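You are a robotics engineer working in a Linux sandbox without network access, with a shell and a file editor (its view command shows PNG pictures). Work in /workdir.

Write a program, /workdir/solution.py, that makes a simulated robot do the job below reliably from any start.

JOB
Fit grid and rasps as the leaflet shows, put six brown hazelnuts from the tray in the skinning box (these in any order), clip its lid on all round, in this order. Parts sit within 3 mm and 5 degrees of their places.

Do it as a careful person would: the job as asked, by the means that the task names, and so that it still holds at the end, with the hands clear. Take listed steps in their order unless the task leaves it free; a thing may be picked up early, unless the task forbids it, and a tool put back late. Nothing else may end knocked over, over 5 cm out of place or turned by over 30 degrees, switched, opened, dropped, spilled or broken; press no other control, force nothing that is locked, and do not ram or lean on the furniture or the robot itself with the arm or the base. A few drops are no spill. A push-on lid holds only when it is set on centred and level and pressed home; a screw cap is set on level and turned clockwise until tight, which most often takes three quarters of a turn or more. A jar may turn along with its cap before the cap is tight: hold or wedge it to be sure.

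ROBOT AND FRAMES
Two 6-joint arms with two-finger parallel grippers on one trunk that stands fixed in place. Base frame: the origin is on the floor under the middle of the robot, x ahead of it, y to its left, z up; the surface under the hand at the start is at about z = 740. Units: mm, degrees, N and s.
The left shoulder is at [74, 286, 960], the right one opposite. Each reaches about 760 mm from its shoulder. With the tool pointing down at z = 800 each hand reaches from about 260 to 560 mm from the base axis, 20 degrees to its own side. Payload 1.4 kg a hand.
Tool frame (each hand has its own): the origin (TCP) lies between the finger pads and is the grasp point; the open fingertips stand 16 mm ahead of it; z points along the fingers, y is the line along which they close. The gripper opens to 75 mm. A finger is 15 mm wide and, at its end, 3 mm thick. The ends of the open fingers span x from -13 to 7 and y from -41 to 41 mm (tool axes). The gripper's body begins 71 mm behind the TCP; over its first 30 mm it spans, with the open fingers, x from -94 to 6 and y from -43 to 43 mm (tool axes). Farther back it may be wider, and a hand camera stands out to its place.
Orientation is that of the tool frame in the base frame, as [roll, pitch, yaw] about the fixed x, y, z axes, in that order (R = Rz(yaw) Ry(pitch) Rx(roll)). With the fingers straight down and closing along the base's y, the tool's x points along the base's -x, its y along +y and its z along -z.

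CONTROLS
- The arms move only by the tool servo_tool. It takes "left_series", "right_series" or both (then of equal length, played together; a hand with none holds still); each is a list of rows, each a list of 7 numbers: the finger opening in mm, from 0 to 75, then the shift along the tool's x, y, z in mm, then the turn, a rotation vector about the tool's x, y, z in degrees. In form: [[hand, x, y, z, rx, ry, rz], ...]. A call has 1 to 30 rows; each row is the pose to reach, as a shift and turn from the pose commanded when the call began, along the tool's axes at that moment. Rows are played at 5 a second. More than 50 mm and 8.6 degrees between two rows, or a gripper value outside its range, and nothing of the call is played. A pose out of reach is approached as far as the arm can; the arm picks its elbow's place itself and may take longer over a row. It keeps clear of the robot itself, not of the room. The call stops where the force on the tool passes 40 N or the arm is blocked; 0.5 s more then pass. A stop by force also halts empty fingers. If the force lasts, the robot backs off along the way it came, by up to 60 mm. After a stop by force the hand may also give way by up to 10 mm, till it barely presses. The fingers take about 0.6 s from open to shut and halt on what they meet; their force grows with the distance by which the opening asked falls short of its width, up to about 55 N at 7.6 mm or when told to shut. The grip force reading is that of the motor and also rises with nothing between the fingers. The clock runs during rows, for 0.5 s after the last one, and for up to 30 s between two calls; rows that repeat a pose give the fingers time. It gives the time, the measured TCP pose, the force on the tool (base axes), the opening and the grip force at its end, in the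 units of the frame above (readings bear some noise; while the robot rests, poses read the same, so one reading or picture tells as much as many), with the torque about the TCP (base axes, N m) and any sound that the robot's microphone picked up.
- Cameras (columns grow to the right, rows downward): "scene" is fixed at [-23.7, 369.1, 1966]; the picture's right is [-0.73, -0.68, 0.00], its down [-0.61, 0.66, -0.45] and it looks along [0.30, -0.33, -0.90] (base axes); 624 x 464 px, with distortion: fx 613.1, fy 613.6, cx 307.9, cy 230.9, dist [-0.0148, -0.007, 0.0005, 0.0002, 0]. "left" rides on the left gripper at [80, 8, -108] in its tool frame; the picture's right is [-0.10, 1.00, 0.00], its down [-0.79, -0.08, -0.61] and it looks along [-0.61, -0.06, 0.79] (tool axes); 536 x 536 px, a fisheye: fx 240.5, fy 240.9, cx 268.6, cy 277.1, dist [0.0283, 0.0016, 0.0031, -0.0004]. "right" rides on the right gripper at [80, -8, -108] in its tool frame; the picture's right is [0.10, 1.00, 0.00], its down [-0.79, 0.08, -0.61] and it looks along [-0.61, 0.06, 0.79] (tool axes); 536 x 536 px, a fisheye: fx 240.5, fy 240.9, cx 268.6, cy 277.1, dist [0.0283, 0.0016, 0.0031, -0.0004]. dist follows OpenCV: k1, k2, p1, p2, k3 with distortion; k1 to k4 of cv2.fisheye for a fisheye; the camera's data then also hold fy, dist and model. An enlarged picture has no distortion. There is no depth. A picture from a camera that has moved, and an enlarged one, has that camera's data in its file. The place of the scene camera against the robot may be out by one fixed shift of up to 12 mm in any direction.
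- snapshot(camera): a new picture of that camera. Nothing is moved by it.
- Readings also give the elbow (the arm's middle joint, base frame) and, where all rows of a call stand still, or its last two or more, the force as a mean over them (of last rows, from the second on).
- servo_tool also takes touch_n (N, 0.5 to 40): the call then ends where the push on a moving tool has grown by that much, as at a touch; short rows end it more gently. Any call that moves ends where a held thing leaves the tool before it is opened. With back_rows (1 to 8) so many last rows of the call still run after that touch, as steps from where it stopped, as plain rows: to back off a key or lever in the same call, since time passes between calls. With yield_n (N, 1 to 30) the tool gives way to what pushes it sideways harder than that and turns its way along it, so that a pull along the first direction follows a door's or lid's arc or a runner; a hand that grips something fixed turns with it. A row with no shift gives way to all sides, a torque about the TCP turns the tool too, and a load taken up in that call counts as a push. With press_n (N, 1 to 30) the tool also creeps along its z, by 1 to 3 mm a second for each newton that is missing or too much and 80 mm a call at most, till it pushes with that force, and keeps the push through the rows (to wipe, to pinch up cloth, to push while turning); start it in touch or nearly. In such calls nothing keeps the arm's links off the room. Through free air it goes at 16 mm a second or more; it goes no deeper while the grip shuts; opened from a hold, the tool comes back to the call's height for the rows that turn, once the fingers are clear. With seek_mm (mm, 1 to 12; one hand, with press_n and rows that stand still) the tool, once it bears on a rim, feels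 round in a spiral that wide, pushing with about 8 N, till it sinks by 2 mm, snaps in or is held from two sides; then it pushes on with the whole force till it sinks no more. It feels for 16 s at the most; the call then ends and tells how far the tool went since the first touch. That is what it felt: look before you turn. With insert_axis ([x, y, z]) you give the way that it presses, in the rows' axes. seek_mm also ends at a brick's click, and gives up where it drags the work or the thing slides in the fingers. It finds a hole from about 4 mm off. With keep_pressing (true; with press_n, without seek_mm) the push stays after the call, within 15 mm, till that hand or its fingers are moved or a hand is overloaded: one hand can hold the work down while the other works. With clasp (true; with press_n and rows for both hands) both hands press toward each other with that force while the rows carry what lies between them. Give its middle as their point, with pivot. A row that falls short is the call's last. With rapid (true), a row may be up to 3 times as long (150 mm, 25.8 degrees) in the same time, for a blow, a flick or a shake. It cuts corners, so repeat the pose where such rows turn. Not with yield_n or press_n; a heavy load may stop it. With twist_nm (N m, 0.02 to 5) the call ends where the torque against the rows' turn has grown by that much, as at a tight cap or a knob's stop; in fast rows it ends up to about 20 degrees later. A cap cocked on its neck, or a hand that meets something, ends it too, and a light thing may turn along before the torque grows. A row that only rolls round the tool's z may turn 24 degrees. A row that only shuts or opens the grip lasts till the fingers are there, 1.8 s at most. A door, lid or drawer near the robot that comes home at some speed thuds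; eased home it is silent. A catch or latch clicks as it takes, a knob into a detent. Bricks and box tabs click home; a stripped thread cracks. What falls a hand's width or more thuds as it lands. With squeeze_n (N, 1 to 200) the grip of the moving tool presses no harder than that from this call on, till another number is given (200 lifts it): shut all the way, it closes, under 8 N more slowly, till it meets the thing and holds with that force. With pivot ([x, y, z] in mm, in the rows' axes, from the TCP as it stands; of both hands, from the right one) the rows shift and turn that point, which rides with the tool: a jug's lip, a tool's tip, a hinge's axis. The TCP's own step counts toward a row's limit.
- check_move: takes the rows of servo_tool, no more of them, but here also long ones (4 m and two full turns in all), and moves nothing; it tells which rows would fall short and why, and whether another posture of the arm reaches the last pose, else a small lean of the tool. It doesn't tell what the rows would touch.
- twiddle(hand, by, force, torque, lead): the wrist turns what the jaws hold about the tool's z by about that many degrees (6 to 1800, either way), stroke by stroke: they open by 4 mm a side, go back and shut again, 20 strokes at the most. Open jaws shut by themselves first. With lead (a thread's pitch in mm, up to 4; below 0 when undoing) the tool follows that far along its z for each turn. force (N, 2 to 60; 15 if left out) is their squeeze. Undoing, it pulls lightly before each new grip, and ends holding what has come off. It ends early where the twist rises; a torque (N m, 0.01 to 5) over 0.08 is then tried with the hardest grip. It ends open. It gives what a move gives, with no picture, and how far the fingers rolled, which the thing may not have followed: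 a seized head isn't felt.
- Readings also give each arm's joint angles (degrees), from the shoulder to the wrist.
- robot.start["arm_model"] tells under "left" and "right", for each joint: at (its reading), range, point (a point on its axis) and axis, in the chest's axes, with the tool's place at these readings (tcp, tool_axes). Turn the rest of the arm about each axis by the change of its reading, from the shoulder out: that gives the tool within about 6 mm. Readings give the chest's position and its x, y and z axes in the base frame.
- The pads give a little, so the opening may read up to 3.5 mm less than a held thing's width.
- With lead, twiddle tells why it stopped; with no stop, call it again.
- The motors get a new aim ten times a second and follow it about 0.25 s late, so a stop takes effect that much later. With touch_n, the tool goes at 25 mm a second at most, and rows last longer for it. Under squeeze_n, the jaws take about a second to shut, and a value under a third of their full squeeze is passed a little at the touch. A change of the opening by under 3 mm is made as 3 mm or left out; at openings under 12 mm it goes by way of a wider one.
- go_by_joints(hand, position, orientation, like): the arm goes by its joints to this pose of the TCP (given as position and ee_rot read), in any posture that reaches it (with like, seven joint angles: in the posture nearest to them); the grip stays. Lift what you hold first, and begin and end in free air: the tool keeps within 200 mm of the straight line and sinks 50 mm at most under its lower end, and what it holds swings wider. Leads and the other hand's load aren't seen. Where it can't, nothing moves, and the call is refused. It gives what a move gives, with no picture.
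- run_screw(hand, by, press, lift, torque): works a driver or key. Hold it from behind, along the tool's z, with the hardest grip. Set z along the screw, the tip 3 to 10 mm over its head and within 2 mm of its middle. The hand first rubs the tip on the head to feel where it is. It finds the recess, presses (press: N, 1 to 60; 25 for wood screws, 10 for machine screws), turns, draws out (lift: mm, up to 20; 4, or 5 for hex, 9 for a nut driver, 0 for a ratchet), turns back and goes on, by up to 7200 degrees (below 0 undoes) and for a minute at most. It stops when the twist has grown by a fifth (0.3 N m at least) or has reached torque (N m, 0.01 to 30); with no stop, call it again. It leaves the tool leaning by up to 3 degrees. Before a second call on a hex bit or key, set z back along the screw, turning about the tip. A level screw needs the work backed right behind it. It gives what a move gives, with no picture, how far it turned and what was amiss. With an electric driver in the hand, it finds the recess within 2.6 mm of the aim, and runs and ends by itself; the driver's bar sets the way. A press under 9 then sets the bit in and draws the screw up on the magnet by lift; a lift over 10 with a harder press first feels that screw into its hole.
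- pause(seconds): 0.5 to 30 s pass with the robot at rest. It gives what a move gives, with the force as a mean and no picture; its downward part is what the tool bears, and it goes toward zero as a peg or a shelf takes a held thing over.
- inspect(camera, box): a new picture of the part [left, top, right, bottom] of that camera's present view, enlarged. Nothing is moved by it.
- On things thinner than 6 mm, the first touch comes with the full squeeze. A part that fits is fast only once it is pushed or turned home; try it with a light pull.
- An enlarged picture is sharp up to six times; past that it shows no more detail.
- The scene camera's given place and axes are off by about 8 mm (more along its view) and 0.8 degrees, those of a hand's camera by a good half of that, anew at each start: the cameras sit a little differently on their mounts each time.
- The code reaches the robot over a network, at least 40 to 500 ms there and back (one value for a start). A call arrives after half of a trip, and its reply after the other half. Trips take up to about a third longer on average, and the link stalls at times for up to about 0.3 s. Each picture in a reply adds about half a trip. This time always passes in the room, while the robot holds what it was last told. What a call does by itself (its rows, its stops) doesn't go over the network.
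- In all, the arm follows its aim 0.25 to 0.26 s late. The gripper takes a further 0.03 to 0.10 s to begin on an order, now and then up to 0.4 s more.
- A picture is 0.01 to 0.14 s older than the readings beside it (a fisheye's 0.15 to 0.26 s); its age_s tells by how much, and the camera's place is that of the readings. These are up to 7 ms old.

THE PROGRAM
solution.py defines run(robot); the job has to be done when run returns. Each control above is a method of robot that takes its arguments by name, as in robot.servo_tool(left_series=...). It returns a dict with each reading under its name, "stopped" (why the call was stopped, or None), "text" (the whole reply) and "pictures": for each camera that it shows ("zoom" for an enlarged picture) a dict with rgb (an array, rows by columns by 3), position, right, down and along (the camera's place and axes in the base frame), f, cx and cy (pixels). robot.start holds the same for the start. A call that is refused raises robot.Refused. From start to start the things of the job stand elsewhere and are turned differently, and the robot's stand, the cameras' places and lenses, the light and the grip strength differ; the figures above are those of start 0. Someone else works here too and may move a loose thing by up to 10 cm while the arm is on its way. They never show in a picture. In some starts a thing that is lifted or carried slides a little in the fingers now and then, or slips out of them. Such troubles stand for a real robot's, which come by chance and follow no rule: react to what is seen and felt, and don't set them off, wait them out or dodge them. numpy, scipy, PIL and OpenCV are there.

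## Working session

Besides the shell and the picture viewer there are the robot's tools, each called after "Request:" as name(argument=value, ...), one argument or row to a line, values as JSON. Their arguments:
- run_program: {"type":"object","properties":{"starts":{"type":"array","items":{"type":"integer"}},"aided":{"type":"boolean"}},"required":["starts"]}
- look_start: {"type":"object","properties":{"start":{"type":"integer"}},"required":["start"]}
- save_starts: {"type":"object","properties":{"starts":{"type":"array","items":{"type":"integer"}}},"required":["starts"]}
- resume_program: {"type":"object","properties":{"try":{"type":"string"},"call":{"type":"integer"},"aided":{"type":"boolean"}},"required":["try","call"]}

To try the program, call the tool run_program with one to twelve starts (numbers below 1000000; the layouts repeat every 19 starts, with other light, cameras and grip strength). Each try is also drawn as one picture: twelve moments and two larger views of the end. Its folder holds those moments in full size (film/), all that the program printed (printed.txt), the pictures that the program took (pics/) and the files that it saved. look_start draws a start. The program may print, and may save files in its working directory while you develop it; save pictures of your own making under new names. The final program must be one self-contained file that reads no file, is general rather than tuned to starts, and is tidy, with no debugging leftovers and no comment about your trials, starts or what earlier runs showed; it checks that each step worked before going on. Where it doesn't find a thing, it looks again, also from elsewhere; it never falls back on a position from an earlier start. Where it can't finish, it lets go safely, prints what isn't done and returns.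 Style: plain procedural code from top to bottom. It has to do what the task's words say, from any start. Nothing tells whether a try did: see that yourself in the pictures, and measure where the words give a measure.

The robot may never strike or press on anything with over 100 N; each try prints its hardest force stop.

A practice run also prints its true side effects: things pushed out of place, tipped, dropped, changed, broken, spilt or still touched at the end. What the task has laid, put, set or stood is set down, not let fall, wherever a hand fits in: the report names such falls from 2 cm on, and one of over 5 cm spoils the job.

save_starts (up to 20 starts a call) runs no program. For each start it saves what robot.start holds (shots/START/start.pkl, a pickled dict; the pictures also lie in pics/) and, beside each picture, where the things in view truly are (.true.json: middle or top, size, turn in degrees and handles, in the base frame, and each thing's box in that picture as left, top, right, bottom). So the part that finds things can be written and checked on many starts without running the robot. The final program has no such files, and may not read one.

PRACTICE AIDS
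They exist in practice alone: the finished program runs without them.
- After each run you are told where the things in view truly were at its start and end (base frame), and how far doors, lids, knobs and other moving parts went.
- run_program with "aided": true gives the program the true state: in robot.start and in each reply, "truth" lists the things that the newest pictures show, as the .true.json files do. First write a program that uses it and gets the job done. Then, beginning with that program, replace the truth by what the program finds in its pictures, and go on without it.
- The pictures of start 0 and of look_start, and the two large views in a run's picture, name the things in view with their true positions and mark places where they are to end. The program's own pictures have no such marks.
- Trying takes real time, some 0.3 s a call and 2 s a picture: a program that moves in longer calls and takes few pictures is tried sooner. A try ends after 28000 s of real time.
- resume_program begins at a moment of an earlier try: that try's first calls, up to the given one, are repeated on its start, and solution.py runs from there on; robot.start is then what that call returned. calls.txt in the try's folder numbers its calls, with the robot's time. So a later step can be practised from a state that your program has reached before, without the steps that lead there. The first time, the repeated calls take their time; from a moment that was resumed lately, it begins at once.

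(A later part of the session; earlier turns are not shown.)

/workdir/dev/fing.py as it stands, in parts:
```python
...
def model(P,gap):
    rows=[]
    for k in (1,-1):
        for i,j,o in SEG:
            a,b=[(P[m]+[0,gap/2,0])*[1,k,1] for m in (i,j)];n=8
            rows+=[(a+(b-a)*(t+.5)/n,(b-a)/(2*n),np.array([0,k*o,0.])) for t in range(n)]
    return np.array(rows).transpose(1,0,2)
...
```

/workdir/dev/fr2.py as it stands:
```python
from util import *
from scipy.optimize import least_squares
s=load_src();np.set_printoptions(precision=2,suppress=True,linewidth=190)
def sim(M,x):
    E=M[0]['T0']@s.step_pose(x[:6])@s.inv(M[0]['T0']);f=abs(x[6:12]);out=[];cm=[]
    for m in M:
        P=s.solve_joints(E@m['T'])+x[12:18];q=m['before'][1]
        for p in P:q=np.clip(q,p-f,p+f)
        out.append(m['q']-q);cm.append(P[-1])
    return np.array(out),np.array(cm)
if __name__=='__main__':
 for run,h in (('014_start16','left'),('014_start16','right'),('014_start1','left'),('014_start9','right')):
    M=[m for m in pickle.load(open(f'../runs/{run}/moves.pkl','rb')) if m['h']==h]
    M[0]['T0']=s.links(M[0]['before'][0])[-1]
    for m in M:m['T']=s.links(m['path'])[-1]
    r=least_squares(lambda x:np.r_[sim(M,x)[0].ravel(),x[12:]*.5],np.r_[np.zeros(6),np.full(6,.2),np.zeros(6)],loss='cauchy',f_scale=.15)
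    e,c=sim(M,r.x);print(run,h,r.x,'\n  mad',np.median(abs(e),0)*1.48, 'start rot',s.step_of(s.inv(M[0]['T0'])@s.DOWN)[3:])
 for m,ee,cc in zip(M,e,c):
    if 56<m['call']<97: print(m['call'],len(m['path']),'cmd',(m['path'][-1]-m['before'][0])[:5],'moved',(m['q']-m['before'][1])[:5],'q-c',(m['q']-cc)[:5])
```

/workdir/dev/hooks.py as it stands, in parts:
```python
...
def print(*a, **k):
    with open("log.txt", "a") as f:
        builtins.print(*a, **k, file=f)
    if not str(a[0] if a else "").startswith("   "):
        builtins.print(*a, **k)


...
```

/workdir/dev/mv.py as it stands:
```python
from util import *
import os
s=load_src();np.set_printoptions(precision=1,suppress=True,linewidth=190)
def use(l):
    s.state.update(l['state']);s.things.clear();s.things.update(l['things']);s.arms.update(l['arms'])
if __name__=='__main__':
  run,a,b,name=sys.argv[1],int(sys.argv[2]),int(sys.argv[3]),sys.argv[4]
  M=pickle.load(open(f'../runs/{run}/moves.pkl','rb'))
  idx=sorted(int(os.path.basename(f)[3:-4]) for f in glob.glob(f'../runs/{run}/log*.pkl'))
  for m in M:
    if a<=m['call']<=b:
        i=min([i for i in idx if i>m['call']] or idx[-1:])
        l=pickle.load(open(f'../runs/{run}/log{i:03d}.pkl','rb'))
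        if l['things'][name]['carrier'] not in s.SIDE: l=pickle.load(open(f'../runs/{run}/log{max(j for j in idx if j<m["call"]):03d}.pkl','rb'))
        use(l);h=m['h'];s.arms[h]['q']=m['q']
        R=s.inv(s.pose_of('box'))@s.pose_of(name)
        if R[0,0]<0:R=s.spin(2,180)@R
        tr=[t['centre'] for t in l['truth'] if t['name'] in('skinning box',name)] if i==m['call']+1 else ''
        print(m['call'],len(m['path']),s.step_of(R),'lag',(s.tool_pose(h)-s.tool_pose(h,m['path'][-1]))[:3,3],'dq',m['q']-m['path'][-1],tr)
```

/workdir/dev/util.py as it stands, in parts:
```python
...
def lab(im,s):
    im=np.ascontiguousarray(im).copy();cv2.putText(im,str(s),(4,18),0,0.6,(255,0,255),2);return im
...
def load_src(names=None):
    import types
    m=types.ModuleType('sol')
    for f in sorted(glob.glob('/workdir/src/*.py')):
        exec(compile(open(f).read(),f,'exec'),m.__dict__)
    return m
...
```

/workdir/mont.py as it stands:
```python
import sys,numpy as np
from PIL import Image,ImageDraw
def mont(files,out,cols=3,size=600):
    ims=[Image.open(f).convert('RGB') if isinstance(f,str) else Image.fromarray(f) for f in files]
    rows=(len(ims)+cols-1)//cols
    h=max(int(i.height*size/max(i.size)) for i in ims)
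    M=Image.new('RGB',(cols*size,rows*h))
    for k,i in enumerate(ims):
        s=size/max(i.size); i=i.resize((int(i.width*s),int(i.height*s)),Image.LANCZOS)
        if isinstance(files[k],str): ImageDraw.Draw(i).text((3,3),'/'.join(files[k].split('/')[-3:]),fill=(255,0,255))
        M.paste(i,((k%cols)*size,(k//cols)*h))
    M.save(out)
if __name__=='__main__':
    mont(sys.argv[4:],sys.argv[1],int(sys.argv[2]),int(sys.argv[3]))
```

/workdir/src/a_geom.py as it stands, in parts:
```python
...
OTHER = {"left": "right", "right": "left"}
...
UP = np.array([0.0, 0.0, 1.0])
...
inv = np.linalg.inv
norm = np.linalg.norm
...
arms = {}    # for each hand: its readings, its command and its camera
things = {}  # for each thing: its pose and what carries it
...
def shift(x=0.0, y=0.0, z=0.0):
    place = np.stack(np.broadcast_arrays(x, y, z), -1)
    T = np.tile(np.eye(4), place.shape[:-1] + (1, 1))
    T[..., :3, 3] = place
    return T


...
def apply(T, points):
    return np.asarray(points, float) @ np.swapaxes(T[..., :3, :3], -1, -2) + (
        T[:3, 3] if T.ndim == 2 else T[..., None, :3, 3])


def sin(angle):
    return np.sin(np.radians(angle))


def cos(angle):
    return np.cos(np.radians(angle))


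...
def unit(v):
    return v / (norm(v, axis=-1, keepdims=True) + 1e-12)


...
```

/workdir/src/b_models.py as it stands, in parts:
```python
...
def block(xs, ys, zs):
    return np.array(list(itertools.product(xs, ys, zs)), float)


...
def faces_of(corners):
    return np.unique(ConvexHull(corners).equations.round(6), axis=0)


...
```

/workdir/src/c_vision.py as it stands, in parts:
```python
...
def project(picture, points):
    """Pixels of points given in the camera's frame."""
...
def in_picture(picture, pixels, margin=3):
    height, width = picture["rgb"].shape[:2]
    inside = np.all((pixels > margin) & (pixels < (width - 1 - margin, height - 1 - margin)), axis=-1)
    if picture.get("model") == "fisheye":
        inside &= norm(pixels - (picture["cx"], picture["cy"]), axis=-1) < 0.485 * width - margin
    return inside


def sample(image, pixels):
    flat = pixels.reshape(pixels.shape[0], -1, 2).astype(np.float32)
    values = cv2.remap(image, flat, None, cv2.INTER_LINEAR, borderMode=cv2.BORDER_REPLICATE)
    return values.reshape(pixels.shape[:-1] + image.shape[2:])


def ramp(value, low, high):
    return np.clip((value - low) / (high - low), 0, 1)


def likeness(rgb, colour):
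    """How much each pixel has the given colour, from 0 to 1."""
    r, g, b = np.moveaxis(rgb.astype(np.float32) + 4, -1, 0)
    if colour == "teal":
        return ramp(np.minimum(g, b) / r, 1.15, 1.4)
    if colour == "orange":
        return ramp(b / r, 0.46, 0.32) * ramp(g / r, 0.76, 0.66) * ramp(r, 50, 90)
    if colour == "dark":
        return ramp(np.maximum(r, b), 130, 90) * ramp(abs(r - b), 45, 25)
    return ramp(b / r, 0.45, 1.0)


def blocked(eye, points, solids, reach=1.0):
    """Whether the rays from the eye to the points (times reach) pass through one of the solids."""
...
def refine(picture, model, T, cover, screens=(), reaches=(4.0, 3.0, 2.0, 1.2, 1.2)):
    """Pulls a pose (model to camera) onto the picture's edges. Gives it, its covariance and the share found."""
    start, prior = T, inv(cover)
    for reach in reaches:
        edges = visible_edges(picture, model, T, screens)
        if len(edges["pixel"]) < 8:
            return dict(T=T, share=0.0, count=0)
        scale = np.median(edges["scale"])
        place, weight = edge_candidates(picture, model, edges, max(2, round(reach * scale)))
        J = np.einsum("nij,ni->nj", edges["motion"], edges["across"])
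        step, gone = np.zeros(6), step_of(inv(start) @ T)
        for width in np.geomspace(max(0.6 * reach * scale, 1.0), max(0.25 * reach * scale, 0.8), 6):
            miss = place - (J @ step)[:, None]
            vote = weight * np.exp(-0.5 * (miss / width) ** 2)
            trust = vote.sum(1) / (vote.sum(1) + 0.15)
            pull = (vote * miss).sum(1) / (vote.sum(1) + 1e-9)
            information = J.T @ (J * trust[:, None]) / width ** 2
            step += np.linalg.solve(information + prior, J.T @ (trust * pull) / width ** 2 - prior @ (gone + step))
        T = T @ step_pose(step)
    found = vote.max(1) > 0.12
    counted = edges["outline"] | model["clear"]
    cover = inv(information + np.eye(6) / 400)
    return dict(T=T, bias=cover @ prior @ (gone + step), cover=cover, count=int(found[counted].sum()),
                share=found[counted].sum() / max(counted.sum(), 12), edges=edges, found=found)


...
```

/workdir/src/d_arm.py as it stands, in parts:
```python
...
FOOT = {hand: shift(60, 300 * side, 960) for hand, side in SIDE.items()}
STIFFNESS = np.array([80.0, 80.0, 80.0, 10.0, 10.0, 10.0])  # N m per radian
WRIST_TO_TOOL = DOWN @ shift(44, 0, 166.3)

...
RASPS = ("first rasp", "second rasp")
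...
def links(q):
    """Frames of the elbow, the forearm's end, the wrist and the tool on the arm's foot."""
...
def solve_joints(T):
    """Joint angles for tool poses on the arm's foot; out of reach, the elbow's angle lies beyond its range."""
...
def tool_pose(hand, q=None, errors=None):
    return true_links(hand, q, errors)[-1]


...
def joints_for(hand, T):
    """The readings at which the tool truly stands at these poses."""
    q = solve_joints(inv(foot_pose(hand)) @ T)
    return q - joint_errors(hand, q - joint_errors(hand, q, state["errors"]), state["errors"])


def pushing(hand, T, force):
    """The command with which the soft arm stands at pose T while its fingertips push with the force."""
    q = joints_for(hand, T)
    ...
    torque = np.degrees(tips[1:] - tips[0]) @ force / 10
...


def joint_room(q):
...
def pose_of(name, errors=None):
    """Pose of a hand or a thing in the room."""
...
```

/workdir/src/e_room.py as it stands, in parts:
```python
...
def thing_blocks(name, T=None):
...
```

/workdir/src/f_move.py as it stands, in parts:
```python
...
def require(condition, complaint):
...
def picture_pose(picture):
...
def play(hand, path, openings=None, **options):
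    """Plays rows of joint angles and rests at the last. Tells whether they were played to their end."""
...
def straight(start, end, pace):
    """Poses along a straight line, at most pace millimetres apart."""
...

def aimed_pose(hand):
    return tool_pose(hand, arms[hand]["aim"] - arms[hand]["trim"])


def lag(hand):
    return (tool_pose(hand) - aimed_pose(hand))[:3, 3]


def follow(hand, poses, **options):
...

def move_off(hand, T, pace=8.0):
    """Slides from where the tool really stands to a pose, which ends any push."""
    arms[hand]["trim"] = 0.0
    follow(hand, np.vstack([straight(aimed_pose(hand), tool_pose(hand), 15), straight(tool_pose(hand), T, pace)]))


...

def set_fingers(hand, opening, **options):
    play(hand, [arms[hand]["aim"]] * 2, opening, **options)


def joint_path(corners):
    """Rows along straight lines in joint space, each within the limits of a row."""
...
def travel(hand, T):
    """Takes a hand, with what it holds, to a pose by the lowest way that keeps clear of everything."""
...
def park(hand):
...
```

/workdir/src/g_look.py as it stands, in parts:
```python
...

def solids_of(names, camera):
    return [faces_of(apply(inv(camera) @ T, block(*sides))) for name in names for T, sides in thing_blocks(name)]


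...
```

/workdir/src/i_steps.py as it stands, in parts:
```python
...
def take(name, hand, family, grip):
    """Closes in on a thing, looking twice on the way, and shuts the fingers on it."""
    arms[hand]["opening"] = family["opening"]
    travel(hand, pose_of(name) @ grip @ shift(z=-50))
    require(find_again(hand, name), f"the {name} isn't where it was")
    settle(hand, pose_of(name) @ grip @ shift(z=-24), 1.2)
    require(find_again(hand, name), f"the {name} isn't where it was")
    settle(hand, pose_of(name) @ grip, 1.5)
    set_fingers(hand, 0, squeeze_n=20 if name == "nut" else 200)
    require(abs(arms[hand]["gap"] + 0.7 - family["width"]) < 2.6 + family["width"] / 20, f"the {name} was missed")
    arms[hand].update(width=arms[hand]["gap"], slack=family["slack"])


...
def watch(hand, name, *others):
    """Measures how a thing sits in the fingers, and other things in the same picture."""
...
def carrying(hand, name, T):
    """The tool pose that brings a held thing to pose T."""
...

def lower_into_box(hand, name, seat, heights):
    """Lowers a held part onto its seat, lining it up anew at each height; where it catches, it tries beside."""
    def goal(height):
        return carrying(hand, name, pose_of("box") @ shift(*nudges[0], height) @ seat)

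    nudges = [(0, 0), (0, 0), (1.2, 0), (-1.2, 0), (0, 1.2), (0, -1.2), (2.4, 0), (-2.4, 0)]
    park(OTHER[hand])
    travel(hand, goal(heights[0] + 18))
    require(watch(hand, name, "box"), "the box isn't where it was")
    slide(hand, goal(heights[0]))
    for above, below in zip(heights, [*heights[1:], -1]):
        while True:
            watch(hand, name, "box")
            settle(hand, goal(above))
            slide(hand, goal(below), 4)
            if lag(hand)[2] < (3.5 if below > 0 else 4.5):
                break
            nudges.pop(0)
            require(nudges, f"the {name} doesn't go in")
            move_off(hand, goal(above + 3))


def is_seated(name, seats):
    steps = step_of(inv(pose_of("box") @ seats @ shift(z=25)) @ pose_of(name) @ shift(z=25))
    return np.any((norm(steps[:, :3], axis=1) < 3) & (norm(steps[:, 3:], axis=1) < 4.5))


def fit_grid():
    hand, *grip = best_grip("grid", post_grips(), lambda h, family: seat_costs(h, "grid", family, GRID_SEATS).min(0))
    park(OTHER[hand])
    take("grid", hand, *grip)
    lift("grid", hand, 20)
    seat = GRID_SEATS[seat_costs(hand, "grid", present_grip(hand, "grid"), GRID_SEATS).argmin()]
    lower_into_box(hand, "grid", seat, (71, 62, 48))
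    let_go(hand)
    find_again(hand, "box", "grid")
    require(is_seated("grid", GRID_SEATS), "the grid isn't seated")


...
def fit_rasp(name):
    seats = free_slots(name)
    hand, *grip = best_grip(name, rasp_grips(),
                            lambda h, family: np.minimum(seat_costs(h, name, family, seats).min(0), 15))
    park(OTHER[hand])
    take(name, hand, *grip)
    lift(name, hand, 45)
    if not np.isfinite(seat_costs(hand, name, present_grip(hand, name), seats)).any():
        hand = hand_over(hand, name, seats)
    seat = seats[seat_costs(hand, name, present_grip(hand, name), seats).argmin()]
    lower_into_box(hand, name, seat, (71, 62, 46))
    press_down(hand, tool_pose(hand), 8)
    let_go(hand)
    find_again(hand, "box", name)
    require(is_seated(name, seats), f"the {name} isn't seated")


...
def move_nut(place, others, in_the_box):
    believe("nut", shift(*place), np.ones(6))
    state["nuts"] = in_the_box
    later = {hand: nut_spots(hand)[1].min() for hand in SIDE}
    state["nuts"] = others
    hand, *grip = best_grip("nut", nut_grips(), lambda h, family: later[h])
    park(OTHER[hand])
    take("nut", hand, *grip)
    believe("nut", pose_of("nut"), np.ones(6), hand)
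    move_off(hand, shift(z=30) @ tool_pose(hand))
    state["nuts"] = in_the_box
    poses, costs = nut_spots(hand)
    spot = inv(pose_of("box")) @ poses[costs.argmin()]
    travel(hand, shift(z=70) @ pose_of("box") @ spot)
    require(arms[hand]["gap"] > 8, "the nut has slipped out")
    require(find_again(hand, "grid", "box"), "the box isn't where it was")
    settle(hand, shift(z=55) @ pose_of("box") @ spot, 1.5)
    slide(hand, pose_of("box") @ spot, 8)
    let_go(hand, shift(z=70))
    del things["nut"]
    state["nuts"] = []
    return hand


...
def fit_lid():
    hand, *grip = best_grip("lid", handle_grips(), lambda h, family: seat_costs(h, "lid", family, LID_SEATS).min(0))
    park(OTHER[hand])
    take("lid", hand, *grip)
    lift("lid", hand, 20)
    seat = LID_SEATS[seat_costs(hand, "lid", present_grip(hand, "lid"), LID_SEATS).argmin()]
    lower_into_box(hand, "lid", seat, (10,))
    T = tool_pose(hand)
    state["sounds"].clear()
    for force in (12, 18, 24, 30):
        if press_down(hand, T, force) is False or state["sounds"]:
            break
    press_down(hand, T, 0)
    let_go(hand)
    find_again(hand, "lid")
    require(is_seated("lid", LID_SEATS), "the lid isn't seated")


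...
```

```bash
cd /workdir/dev && python3 - <<'E'
from util import *
s=load_src();np.set_printoptions(precision=2,suppress=True,linewidth=190)
for f in sorted(glob.glob('../runs/014_start9/log*.pkl'))[14:]:
    l=pickle.load(open(f,'rb'));p=l['pic'];h=p['hand'];a=l['arms'][h]
    d=np.array(p['position'])-(a['read']@a['mount'])[:3,3]
    x=''
    if p.get('model')=='fisheye':
        q=s.solve_joints(s.inv(s.FOOT[h])@s.picture_pose(p)@s.inv(a['mount']));x=(q-a['q'],q-a['aim'])
    print(l['calls'],d,*x)
print({k:v for k,v in p.items() if k not in('rgb','grippers','veil','pose','teal','milky')})
E
```

```text
31 [ 0.72 -0.88  0.19]
33 [-0.08 -0.14 -0.55]
35 [ 0.42 -0.12 -0.47]
36 [ 0.42 -0.12 -0.47]
38 [ 0.15 -0.07  0.06] [-0.03  0.06 -0.07  0.05  0.04 -0.02] [-0.51  0.25  0.06 -0.03 -0.09  0.5 ]
40 [ 0.02 -0.06 -0.35] [-0.02 -0.01  0.08 -0.09  0.05 -0.  ] [ 0.09 -0.61  0.63 -0.06 -0.25  0.04]
42 [0.23 0.16 0.4 ] [ 0.02  0.07 -0.19  0.12 -0.02 -0.03] [-0.1   0.1  -0.29 -0.    0.23  0.03]
45 [-0.13  0.15 -0.02] [ 0.03 -0.06  0.04 -0.06 -0.02 -0.05] [-0.23 -0.5   0.63 -0.52 -0.3   0.34]
47 [ 0.29 -0.17 -0.12] [-0.05  0.03 -0.   -0.05  0.06  0.05] [-0.09  0.06 -0.52  0.33  0.18  0.1 ]
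49 [-0.04 -0.17 -0.08] [-0.03 -0.01  0.03 -0.02  0.03  0.03] [ 0.16  0.04 -0.53  0.41 -0.46 -0.13]
51 [ 0.05 -0.25 -0.17]
53 [ 0.16 -0.13 -0.26]
57 [ 0.32  0.07 -0.27]
59 [ 0.19  0.09 -0.04]
61 [0.3  0.31 0.18]
65 [ 0.17 -0.   -0.32]
72 [ 0.2   0.02 -0.35]
79 [ 0.32  0.31 -0.21]
84 [0.41 0.04 0.67]
91 [ 0.42  0.02 -0.21]
98 [-0.04  0.2  -0.02]
105 [ 0.42 -0.26 -0.03]
109 [ 0.44 -0.29 -0.12] [-0.06  0.02 -0.02 -0.06  0.02  0.03] [-0.12 -0.37  0.27  0.01  0.41  0.23]
114 [ 0.24  0.17 -0.06] [-0.01  0.03 -0.04 -0.04  0.05 -0.04] [ 0.07 -0.19  0.24 -0.1  -0.23  0.39]
{'position': array([ 396.2, -113.1,  914.4]), 'right': array([-0.27,  0.96,  0.02]), 'down': array([0.5 , 0.12, 0.86]), 'along': array([ 0.82,  0.25, -0.51]), 'f': 240.5, 'cx': 268.6, 'cy': 277.1, 'fy': 240.9, 'dist': array([ 0.03,  0.  ,  0.  , -0.  ]), 'model': 'fisheye', 'age_s': 0.161, 'hand': 'right'}
```

```bash
cd /workdir/dev && python3 - <<'E'
from fr2 import *
for run,h in (('014_start16','left'),('014_start16','right'),('014_start1','left'),('014_start9','right')):
    M=[m for m in pickle.load(open(f'../runs/{run}/moves.pkl','rb')) if m['h']==h]
    M[0]['T0']=s.links(M[0]['before'][0])[-1]
    for m in M:m['T']=s.links(m['path'])[-1]
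    q=np.array([m['q'] for m in M]);slow=np.array([s.norm(np.diff(s.links(np.vstack([m['before'][0],m['path']])[-2:])[-1][:,:3,3],axis=0))<12 for m in M])
    def cart(x):
        e=sim(M,x)[0];return ((s.links(q)[-1]-s.links(q-e)[-1])@s.shift(z=30))[:,:3,3]
    x0=np.r_[np.zeros(6),.1,.29,.2,.18,.2,.15,np.zeros(6)]
    r=least_squares(lambda x:np.r_[cart(x)[slow].ravel(),(x-x0)*np.r_[1,1,1,[10]*3,[10]*6,[100]*6]],x0,loss='cauchy',f_scale=1.5)
    print(run,h,r.x[:12],'mad none',np.median(abs(cart(0*x0)[slow]),0)*1.48,'ff',np.median(abs(cart(x0)[slow]),0)*1.48,'fit',np.median(abs(cart(r.x)[slow]),0)*1.48)
E
python3 - <<'E'
import sys;sys.path.insert(0,'/workdir/dev')
from util import *
ims=[]
for r,i,b in(('014_start9',20,None),('014_start16',22,None),('014_start1',33,None)):
    ims.append(pickle.load(open(f'/workdir/runs/{r}/log{i:03d}.pkl','rb'))['pic']['rgb'])
print(ims[0].shape)
mont(ims,'/workdir/v/a.png',3,640)
E
```

```text
014_start16 left [-0.03  0.21  0.07 -0.04 -0.    0.02  0.14  0.29  0.19  0.19  0.21  0.11] mad none [1.24 1.2  3.08] ff [0.6  0.63 0.4 ] fit [0.53 0.52 0.44]
014_start16 right [-0.52 -0.41 -0.12 -0.03  0.05  0.03  0.08  0.3   0.19  0.18  0.12  0.12] mad none [1.5  1.22 2.98] ff [0.77 0.73 1.11] fit [0.58 0.6  1.03]
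014_start1 left [ 0.43 -0.72  0.07 -0.05  0.11 -0.03  0.1   0.27  0.19  0.18  0.2   0.18] mad none [1.   0.72 3.  ] ff [0.86 0.47 1.01] fit [0.69 0.42 0.89]
014_start9 right [ 0.28  0.06  0.15  0.07  0.26 -0.    0.09  0.31  0.18  0.13  0.21  0.13] mad none [2.16 0.89 3.39] ff [1.59 0.69 1.66] fit [0.68 0.58 0.88]
(536, 536, 3)
```

View /workdir/v/a.png

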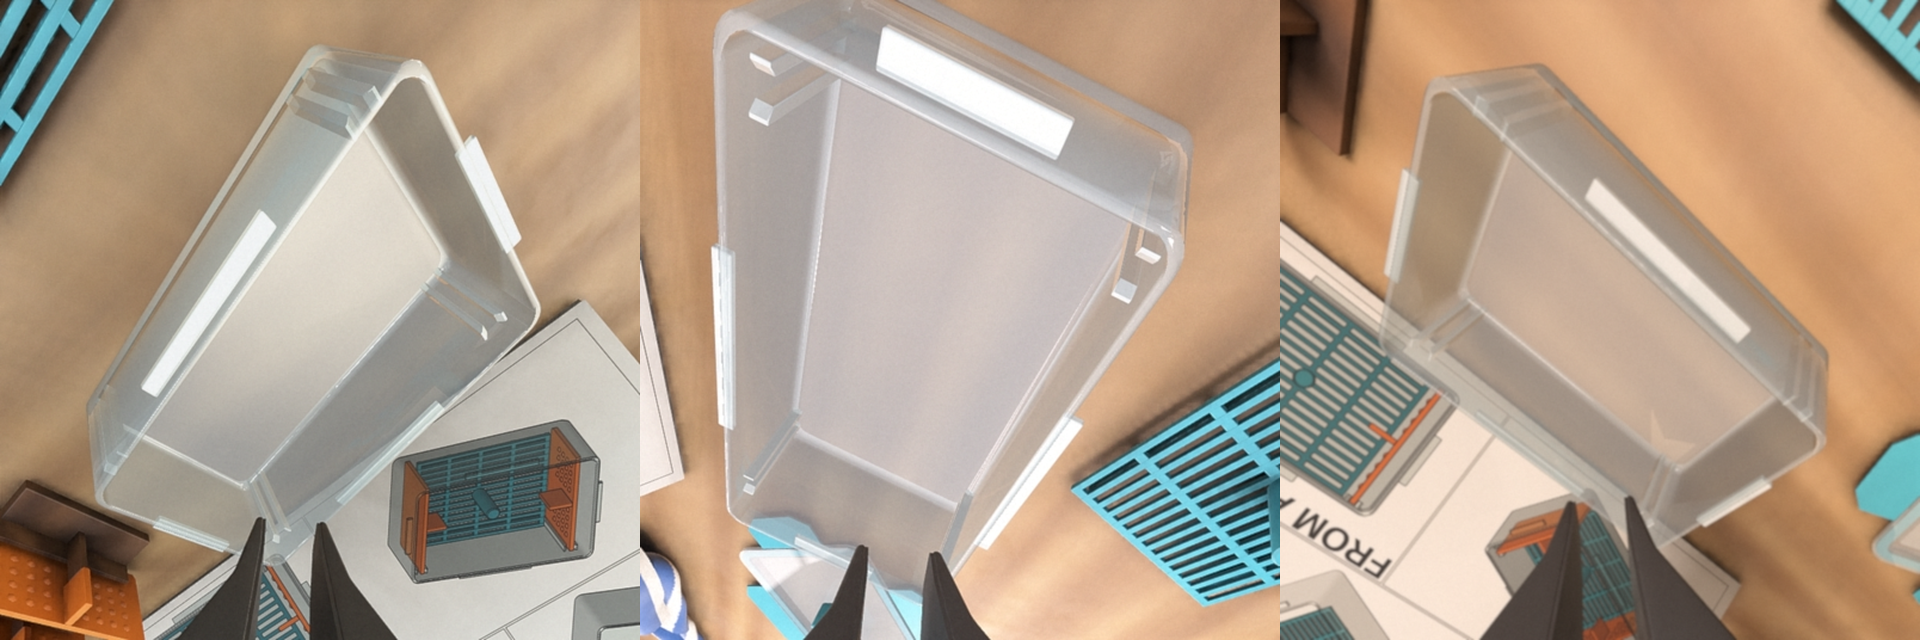

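```bash
cd /workdir && python3 - <<'E'
p='src/f_move.py';s=open(p).read()
a=s.index('def aimed_pose');b=s.index('def set_fingers')
s=s[:a]+'''def follow(hand, poses):
    """Goes through poses from where the tool really stands, leading each joint by its friction. Gives the miss."""
    arm, path = arms[hand], joints_for(hand, poses)
    require(joint_room(path).min() > -3, "a pose is out of the arm's reach")
    aims = path + arm["trim"] + FRICTION * np.clip((path[-1] - arm["q"]) / 0.15, -1, 1)
    require(play(hand, np.vstack([joint_path([arm["aim"], aims[0]]), aims[1:], aims[-1:]])), "the arm was stopped")
    miss = (tool_pose(hand) - poses[-1])[:3, 3]
    if norm(miss) < 3.5:
        arm["trim"] = np.clip(0.9 * arm["trim"] + 0.3 * (path[-1] - arm["q"]), -0.4, 0.4)
    return miss


def slide(hand, T, pace=10.0):
    return follow(hand, straight(tool_pose(hand), T, pace))


def settle(hand, T, tolerance=1.5):
    for _ in range(3):
        if norm(slide(hand, T)) < tolerance:
            return


def press_down(hand, T, force):
    return play(hand, np.linspace(arms[hand]["aim"], pushing(hand, T, -force * UP), 6)[1:])


'''+s[b:]
s=s.replace('''            arms[hand]["trim"] = 0.0
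''','').replace('aimed_pose(hand)','tool_pose(hand)')
open(p,'w').write(s)
p='src/d_arm.py';s=open(p).read()
s=s.replace('WRIST_TO_TOOL = ','FRICTION = np.array([0.1, 0.29, 0.19, 0.18, 0.2, 0.13])  # degrees by which a joint trails its command\nWRIST_TO_TOOL = ',1)
open(p,'w').write(s)
p='src/i_steps.py';s=open(p).read()
s=s.replace('move_off(','slide(').replace('''        arms[hand]["trim"] = 0.0
''','').replace('''    arms[hand]["trim"] = 0.0
''','')
s=s.replace('settle(hand, pose_of(name) @ grip @ shift(z=-24), 1.2)','slide(hand, pose_of(name) @ grip @ shift(z=-24))').replace('grip, 1.5)','grip)').replace('settle(hand, shift(z=55) @ pose_of("box") @ spot, 1.5)','slide(hand, shift(z=55) @ pose_of("box") @ spot)')
a=s.index('def lower_into_box');b=s.index('def is_seated')
s=s[:a]+'''def lower_into_box(hand, name, seat, heights):
    """Lowers a held part onto its seat, lining it up anew at each height; where it catches, it tries beside."""
    def goal(height):
        return carrying(hand, name, pose_of("box") @ shift(*nudges[0], height) @ seat)

    nudges = [(0, 0), (0, 0), (1, 1), (-1, -1), (1, -1), (-1, 1), (2, 0), (-2, 0), (0, 2), (0, -2)]
    park(OTHER[hand])
    travel(hand, goal(heights[0]))
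    k = 0
    while k + 1 < len(heights):
        require(watch(hand, name, "box") or k or name == "lid", "the box isn't where it was")
        if slide(hand, goal(heights[k + 1]), 3)[2] < 4:
            k += 1
        else:
            nudges.pop(0)
            require(nudges, f"the {name} doesn't go in")
            k = max(k - 1, 0)
            slide(hand, goal(heights[k]))


'''+s[b:]
s=s.replace('(71, 62, 48)','(85, 74, 63, 53, 41, 21, -1)').replace('(71, 62, 46)','(89, 79, 70, 60, 48, 24, -1)').replace('''    lower_into_box(hand, "lid", seat, (10,))''','''    above = carrying(hand, "lid", pose_of("box") @ shift(z=40) @ seat)
    lower_into_box(hand, "lid", seat, (30, 20, 11, 0))''')
open(p,'w').write(s)
p='src/c_vision.py';s=open(p).read()
s=s.replace('''    counted = edges["outline"] | model["clear"]
''','''    counted = edges["outline"] & (found | ~edges["veiled"]) | model["clear"]
''')
open(p,'w').write(s)
E
cd dev; python3 - <<'E'
from util import *
ims=[]
fs=sorted(glob.glob('../runs/014_start16/log*.pkl'))
fs=[f for f in fs if 155<int(f[-7:-4])<265]
for f in fs[:4]+fs[-4:]:
    l=pickle.load(open(f,'rb'));ims.append(lab(l['pic']['rgb'],l['calls']))
mont(ims,'/workdir/v/a.png',4,460)
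E
```

```text
(no output)
```

View /workdir/v/a.png

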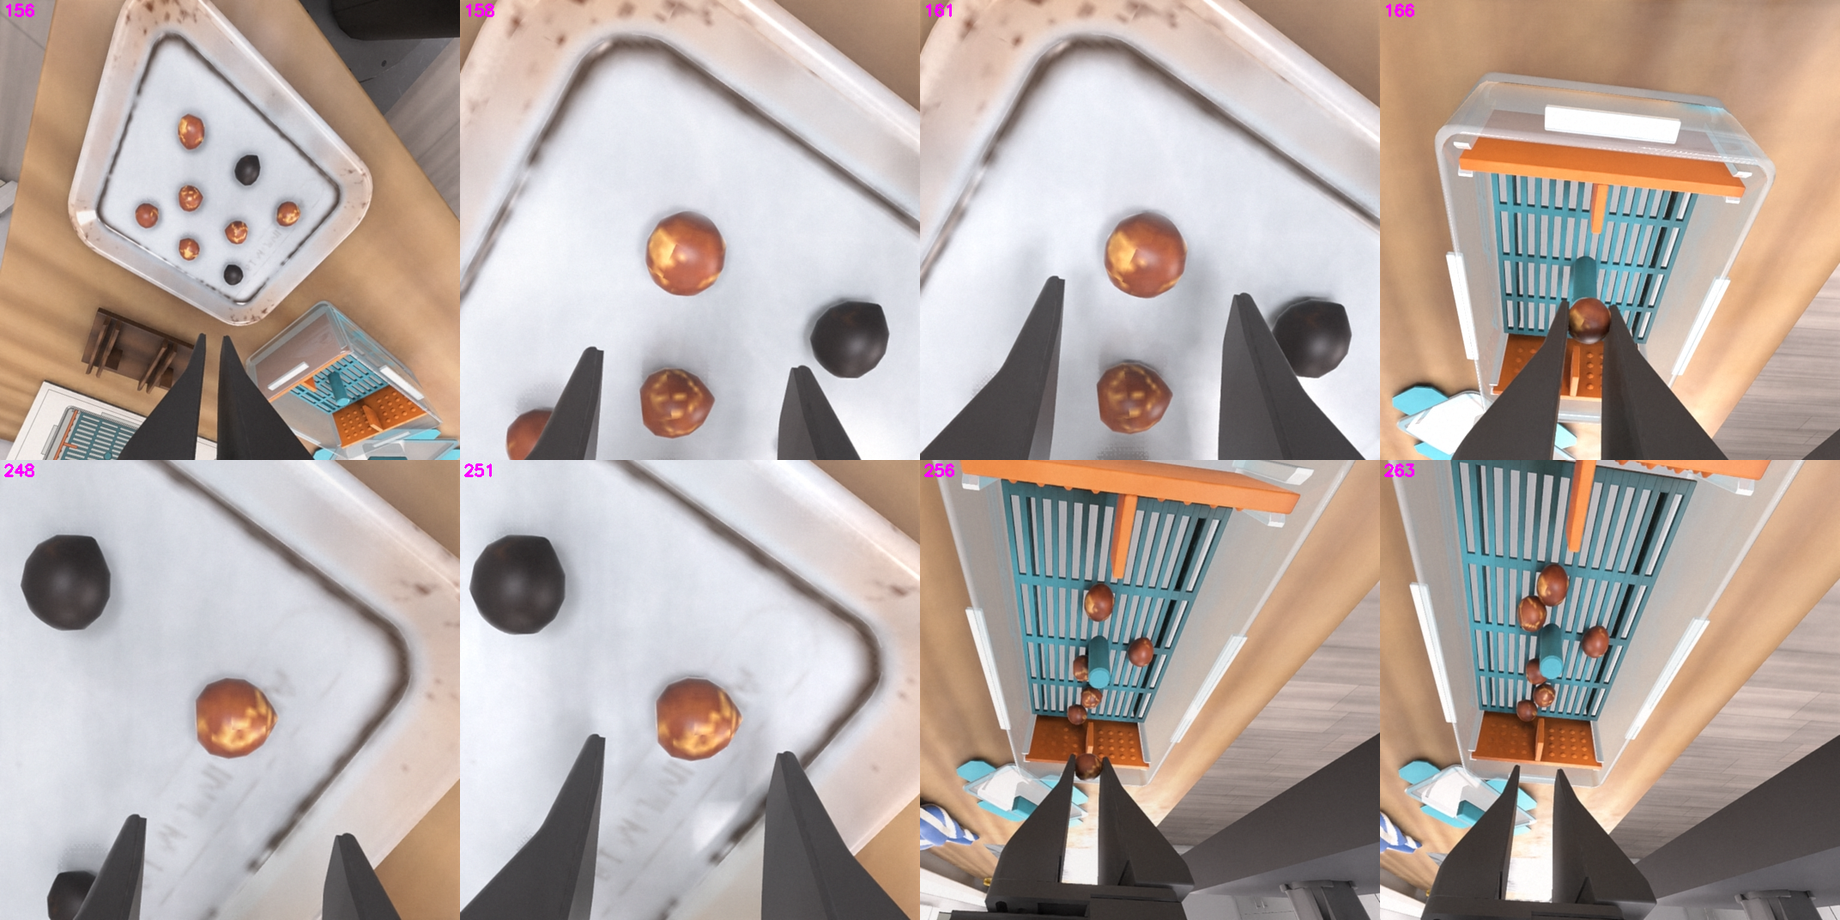

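```bash
cd /workdir && python3 - <<'E'
p='src/c_vision.py';s=open(p).read()
s=s.replace('''    if colour == "dark":''','''    if colour == "brown":
        return ramp(g / r, 0.9, 0.55)
    if colour == "dark":''')
s=s.replace('''def sample(image, pixels):
    flat = pixels.reshape(pixels.shape[0], -1, 2).astype(np.float32)
    values = cv2.remap(image, flat, None, cv2.INTER_LINEAR, borderMode=cv2.BORDER_REPLICATE)
    return values.reshape(pixels.shape[:-1] + image.shape[2:])
''','''def sample(image, pixels):
    count = pixels.size // 2
    rows = np.resize(pixels.astype(np.float32), (1 + count // 1000, 1000, 2))
    values = cv2.remap(image, rows, None, cv2.INTER_LINEAR, borderMode=cv2.BORDER_REPLICATE)
    return values.reshape((-1,) + image.shape[2:])[:count].reshape(pixels.shape[:-1] + image.shape[2:])
''')
s+='''

def in_view(picture, points, screens=()):
    """The pixels of points of the room, and whether the picture shows them."""
    rays = apply(inv(picture["pose"]), points)
    pixels = project(picture, rays)
    shown = in_picture(picture, pixels)
    shown[shown] = ~blocked(np.zeros(3), rays[shown], [*picture["grippers"], *screens])
    return pixels, shown


def find_nuts(pictures, places, colour="brown", least=0.3):
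    """Those of the places at which a ball of the colour stands out from what is round it, the clearest first."""
    scores = np.zeros(len(places))
    turn = np.arange(0, 360, 30)[:, None, None]
    for picture in pictures:
        shown = in_view(picture, places)[1]
        rays = apply(inv(picture["pose"]), places[shown])
        across = unit(np.cross(rays, (0, 1, 0)))
        circle = cos(turn) * across + sin(turn) * unit(np.cross(rays, across))
        like = likeness(cv2.blur(picture["rgb"], (3, 3)), colour)
        core, inner, outer = (sample(like, project(picture, rays + radius * circle)) for radius in (3, 6.5, 10.5))
        contrast = 0.5 * (inner - outer).mean(0) + 0.5 * np.quantile(inner - outer, 0.35, axis=0)
        scores[shown] = np.maximum(scores[shown], contrast * ramp((core + inner).mean(0), 0.9, 1.2))
    found = []
    while scores.max() > least:
        near = norm(places - places[scores.argmax()], axis=1)
        found.append(places[(near < 5) & (scores > 0.85 * scores.max())].mean(0))
        scores[near < 13] = 0
    return found
'''
open(p,'w').write(s)
E
cd dev; cat > tn.py <<'E'
from mv import *
for run in sys.argv[1:]:
  for f in sorted(glob.glob(f'../runs/{run}/log*.pkl')):
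    l=pickle.load(open(f,'rb'));use(l);p=l['pic']
    if 'tray' not in s.things or l['calls']<37 or 50<l['calls']<155: continue
    out=[]
    for name,z,a,b in(('tray',9,75,60),('box',22,60,44)):
        if name=='box' and l['calls']<155: continue
        pl=s.apply(s.pose_of(name),s.block(np.arange(-a,a+1,1.5),np.arange(-b,b+1,1.5),(z,)))
        for col,tn in(('brown','brown'),('dark','burnt')):
            T=np.array([t['centre'] for t in l['truth'] if tn in t['name'] and (t['centre'][2]>755)==(name=='box')]+[[0,0,0]])
            F=s.find_nuts([p],pl,col)
            if F:out.append(f"{name} {col} {len(T)-1}: "+' '.join('%.1f'%s.norm((T-x)[:,:2],axis=1).min() for x in F))
    print(l['calls'],p['hand'][0],' | '.join(out))
E
python3 tn.py 014_start16 014_start1
```

```text
38 l tray dark 0: 292.6 338.3
40 l tray dark 1: 2.9
42 l 
45 r tray brown 6: 3.3 2.6 3.4 3.8 | tray dark 2: 2.3 3.1
47 r tray brown 6: 0.7 | tray dark 1: 1.2
49 r 
156 r tray brown 6: 1.9 2.2 2.0 0.3 1.0 2.3 | tray dark 2: 1.4 0.5 | box brown 0: 382.5
158 r tray brown 6: 2.2 1.9 | tray dark 2: 1.7
161 r tray brown 6: 1.2 1.6 | tray dark 2: 1.8
166 r box brown 1: 47.1 34.1 71.6
172 r box brown 1: 2.0 56.4 43.7 53.6
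174 r tray brown 5: 1.5 2.7
177 r tray brown 5: 2.2 0.8
182 r box brown 2: 1.1 55.1
189 r box brown 2: 2.5
191 r tray brown 4: 0.9 0.6 1.9
194 r tray brown 4: 0.9 0.8 1.9
199 r box brown 3: 1.8 1.1
206 r box brown 3: 1.2 0.4 2.1
211 l tray brown 3: 0.8 1.6 | tray dark 2: 1.3 2.1
214 l tray brown 3: 1.2 0.7 | tray dark 2: 1.9 1.8
219 l box brown 4: 1.0 1.9
226 l box brown 4: 1.7 0.9 2.9
229 r tray brown 2: 1.3 | tray dark 2: 1.0
233 r tray brown 2: 1.7 | tray dark 2: 1.4
239 r box brown 5: 2.1 1.8 3.3
246 r box brown 5: 1.8 1.3 1.3 1.3
248 r tray brown 1: 2.1 | tray dark 2: 1.9
251 r tray brown 1: 1.8 | tray dark 2: 1.6
256 r box brown 6: 1.8 1.6 2.2
263 r box brown 6: 0.9 1.7 0.7 0.7
267 l 
270 l 
274 l 
276 l 
38 l 
40 l tray dark 1: 4.6
42 l 
45 r tray dark 2: 5.0 4.8
47 r tray brown 6: 2.8 | tray dark 1: 2.9
49 r tray brown 6: 6.0
```

```bash
cd /workdir/dev; python3 - <<'E'
from mv import *
np.set_printoptions(precision=2)
for run,ids in(('014_start16',(45,156,263)),('014_start1',(45,49)),('014_start9',(45,49)),('013_start0',(45,)),):
  for i in ids:
    l=pickle.load(open(f'../runs/{run}/log{i:03d}.pkl','rb'));use(l);p=l['pic'];o=[]
    for tn in('brown','burnt'):
        C=[]
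        for t in l['truth']:
            if tn in t['name'] and 'box' in t:
                a,b,c,d=t['box'];m=(c-a)//4;C.append(p['rgb'][b+m:d-m,a+m:c-m].reshape(-1,3))
        if C:
            C=np.vstack(C)+4.;o+=[tn,np.median(C,0),np.quantile(C[:,1]/C[:,0],(.2,.5,.8)),np.quantile(C[:,2]/C[:,0],(.2,.5,.8))]
    C=p['rgb'].reshape(-1,3)+4.;C=C[(C[:,2]/C[:,0]<.7)&(C[:,2]/C[:,0]>.35)]
    print(run[-2:],i,*o,'wood',np.median(C,0),np.quantile(C[:,1]/C[:,0],(.2,.8)),np.quantile(C[:,2]/C[:,0],(.2,.8)))
E
```

```text
16 45 wood [170. 134. 104.] [0.76 0.81] [0.58 0.65]
16 156 wood [187. 148. 115.] [0.77 0.8 ] [0.59 0.65]
16 263 wood [213. 168. 133.] [0.78 0.81] [0.6  0.66]
t1 45 wood [200. 162. 120.] [0.79 0.82] [0.58 0.62]
t1 49 wood [194. 156. 114.] [0.78 0.82] [0.57 0.62]
t9 45 wood [193. 160. 124.] [0.81 0.84] [0.62 0.67]
t9 49 wood [185. 152. 116.] [0.8  0.83] [0.61 0.65]
t0 45 wood [205. 165. 121.] [0.78 0.83] [0.55 0.64]
```

```bash
cd /workdir/dev; python3 - <<'E'
from mv import *
np.set_printoptions(precision=2)
for run,ids in(('014_start16',(45,156,263)),('014_start1',(45,49)),('014_start9',(45,49))):
  for i in ids:
    l=pickle.load(open(f'../runs/{run}/log{i:03d}.pkl','rb'));use(l);p=l['pic'];o=[]
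    for tn in('brown','burnt'):
        C=[]
        for t in l['truth']:
            if tn in t['name']:
                u,ok=s.in_view(p,np.array(t['centre'])+s.block(np.arange(-9,10),np.arange(-9,10),(0,)))
                if ok.all():
                    c=s.sample(p['rgb'],u)+4.;k=np.argsort(c[:,2]/c[:,0] if tn=='brown' else c[:,0])[:150];C.append(c[k])
        if C:
            C=np.vstack(C);o+=[tn,np.median(C,0),np.quantile(C[:,1]/C[:,0],(.2,.5,.8)),np.quantile(C[:,2]/C[:,0],(.2,.5,.8))]
    print(run[-2:],i,*o)
E
```

```text
16 45 brown [163. 104.  83.] [0.61 0.65 0.71] [0.47 0.51 0.56] burnt [65.  61.5 63. ] [0.92 0.94 0.96] [0.93 0.96 1.  ]
16 156 brown [177. 106.  81.] [0.58 0.61 0.67] [0.44 0.47 0.51] burnt [62.5 57.  59. ] [0.91 0.92 0.95] [0.92 0.95 0.99]
16 263 brown [147.  84.  61.] [0.53 0.57 0.61] [0.37 0.42 0.47]
t1 45 brown [188. 132. 105.] [0.65 0.7  0.77] [0.5  0.54 0.62] burnt [78. 76. 75.] [0.96 0.98 1.  ] [0.95 0.97 1.  ]
t1 49
t9 45 brown [185.  129.  103.5] [0.67 0.7  0.74] [0.52 0.56 0.6 ] burnt [75.  73.5 75. ] [0.97 0.99 1.03] [0.96 1.01 1.06]
t9 49 brown [187. 125.  99.] [0.65 0.68 0.73] [0.5  0.54 0.58] burnt [74.  74.  74.5] [0.97 0.99 1.02] [0.96 1.   1.05]
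```

```bash
cd /workdir && python3 - <<'E'
p='src/c_vision.py';s=open(p).read()
s=s.replace('''        return ramp(g / r, 0.9, 0.55)
''','''        return ramp((g + b) / r, 1.7, 1.25)
    if colour == "reddish":
        return ramp(g / r, 0.79, 0.68)
''')
s=s.replace('colour="brown", least=0.3):','colour, least=0.4):')
s=s.replace('''        shown = in_view(picture, places)[1]
        rays''','''        shown = in_view(picture, places, solids_of(things.keys() & RASPS, picture["pose"], 3))[1]
        rays''')
open(p,'w').write(s)
p='src/g_look.py';s=open(p).read()
s=s.replace('''def solids_of(names, camera):
    return [faces_of(apply(inv(camera) @ T, block(*sides))) for name in names for T, sides in thing_blocks(name)]''','''def solids_of(names, camera, margin=0.0):
    return [faces_of(apply(inv(camera) @ T, block(*sides))) - (0, 0, 0, margin)
            for name in names for T, sides in thing_blocks(name)]''')
open(p,'w').write(s)
E
cd dev; python3 tn.py 014_start16 014_start1 | cut -c1-110
```

```text
38 l tray brown 6: 2.9 3.7 | tray dark 0: 292.6
40 l tray dark 1: 2.9
42 l 
45 r tray brown 6: 4.3 3.4 3.0 3.2 3.8 3.0 | tray dark 2: 2.3 3.1
47 r tray brown 6: 0.7 | tray dark 1: 1.2
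49 r 
156 r tray brown 6: 2.5 1.4 2.2 0.3 1.0 2.3 | tray dark 2: 1.4 0.5
158 r tray brown 6: 1.5 1.4 | tray dark 2: 1.7
161 r tray brown 6: 1.5 1.3 | tray dark 2: 1.8
166 r 
172 r 
174 r tray brown 5: 1.5 2.2 0.9
177 r tray brown 5: 2.3 1.1
182 r box brown 2: 1.1
189 r box brown 2: 2.5
191 r tray brown 4: 0.3 1.1 1.9
194 r tray brown 4: 0.6 0.8 1.9
199 r box brown 3: 1.8 1.5
206 r box brown 3: 1.2 0.4 2.1
211 l tray brown 3: 1.3 1.0 | tray dark 2: 1.3 2.1
214 l tray brown 3: 1.2 1.1 | tray dark 2: 1.9 1.8
219 l box brown 4: 0.8 1.9
226 l box brown 4: 1.3 0.9
229 r tray brown 2: 1.2 | tray dark 2: 1.0
233 r tray brown 2: 1.2 | tray dark 2: 1.4
239 r box brown 5: 2.1 2.1 3.5
246 r box brown 5: 1.8 1.3 1.2 1.3
248 r tray brown 1: 2.3 | tray dark 2: 1.9
251 r tray brown 1: 1.9 | tray dark 2: 1.6
256 r box brown 6: 2.0 1.3 2.2 2.1
263 r box brown 6: 0.7 1.0 1.4 0.7
267 l 
270 l 
274 l 
276 l 
38 l tray brown 6: 0.8 1.1 0.9 0.5 0.6 1.1
40 l 
42 l 
45 r tray brown 6: 4.6 4.3 5.5 4.9 4.8 | tray dark 2: 5.0 4.8
47 r tray brown 6: 2.8 3.7 | tray dark 1: 2.9
49 r tray brown 6: 6.0
```

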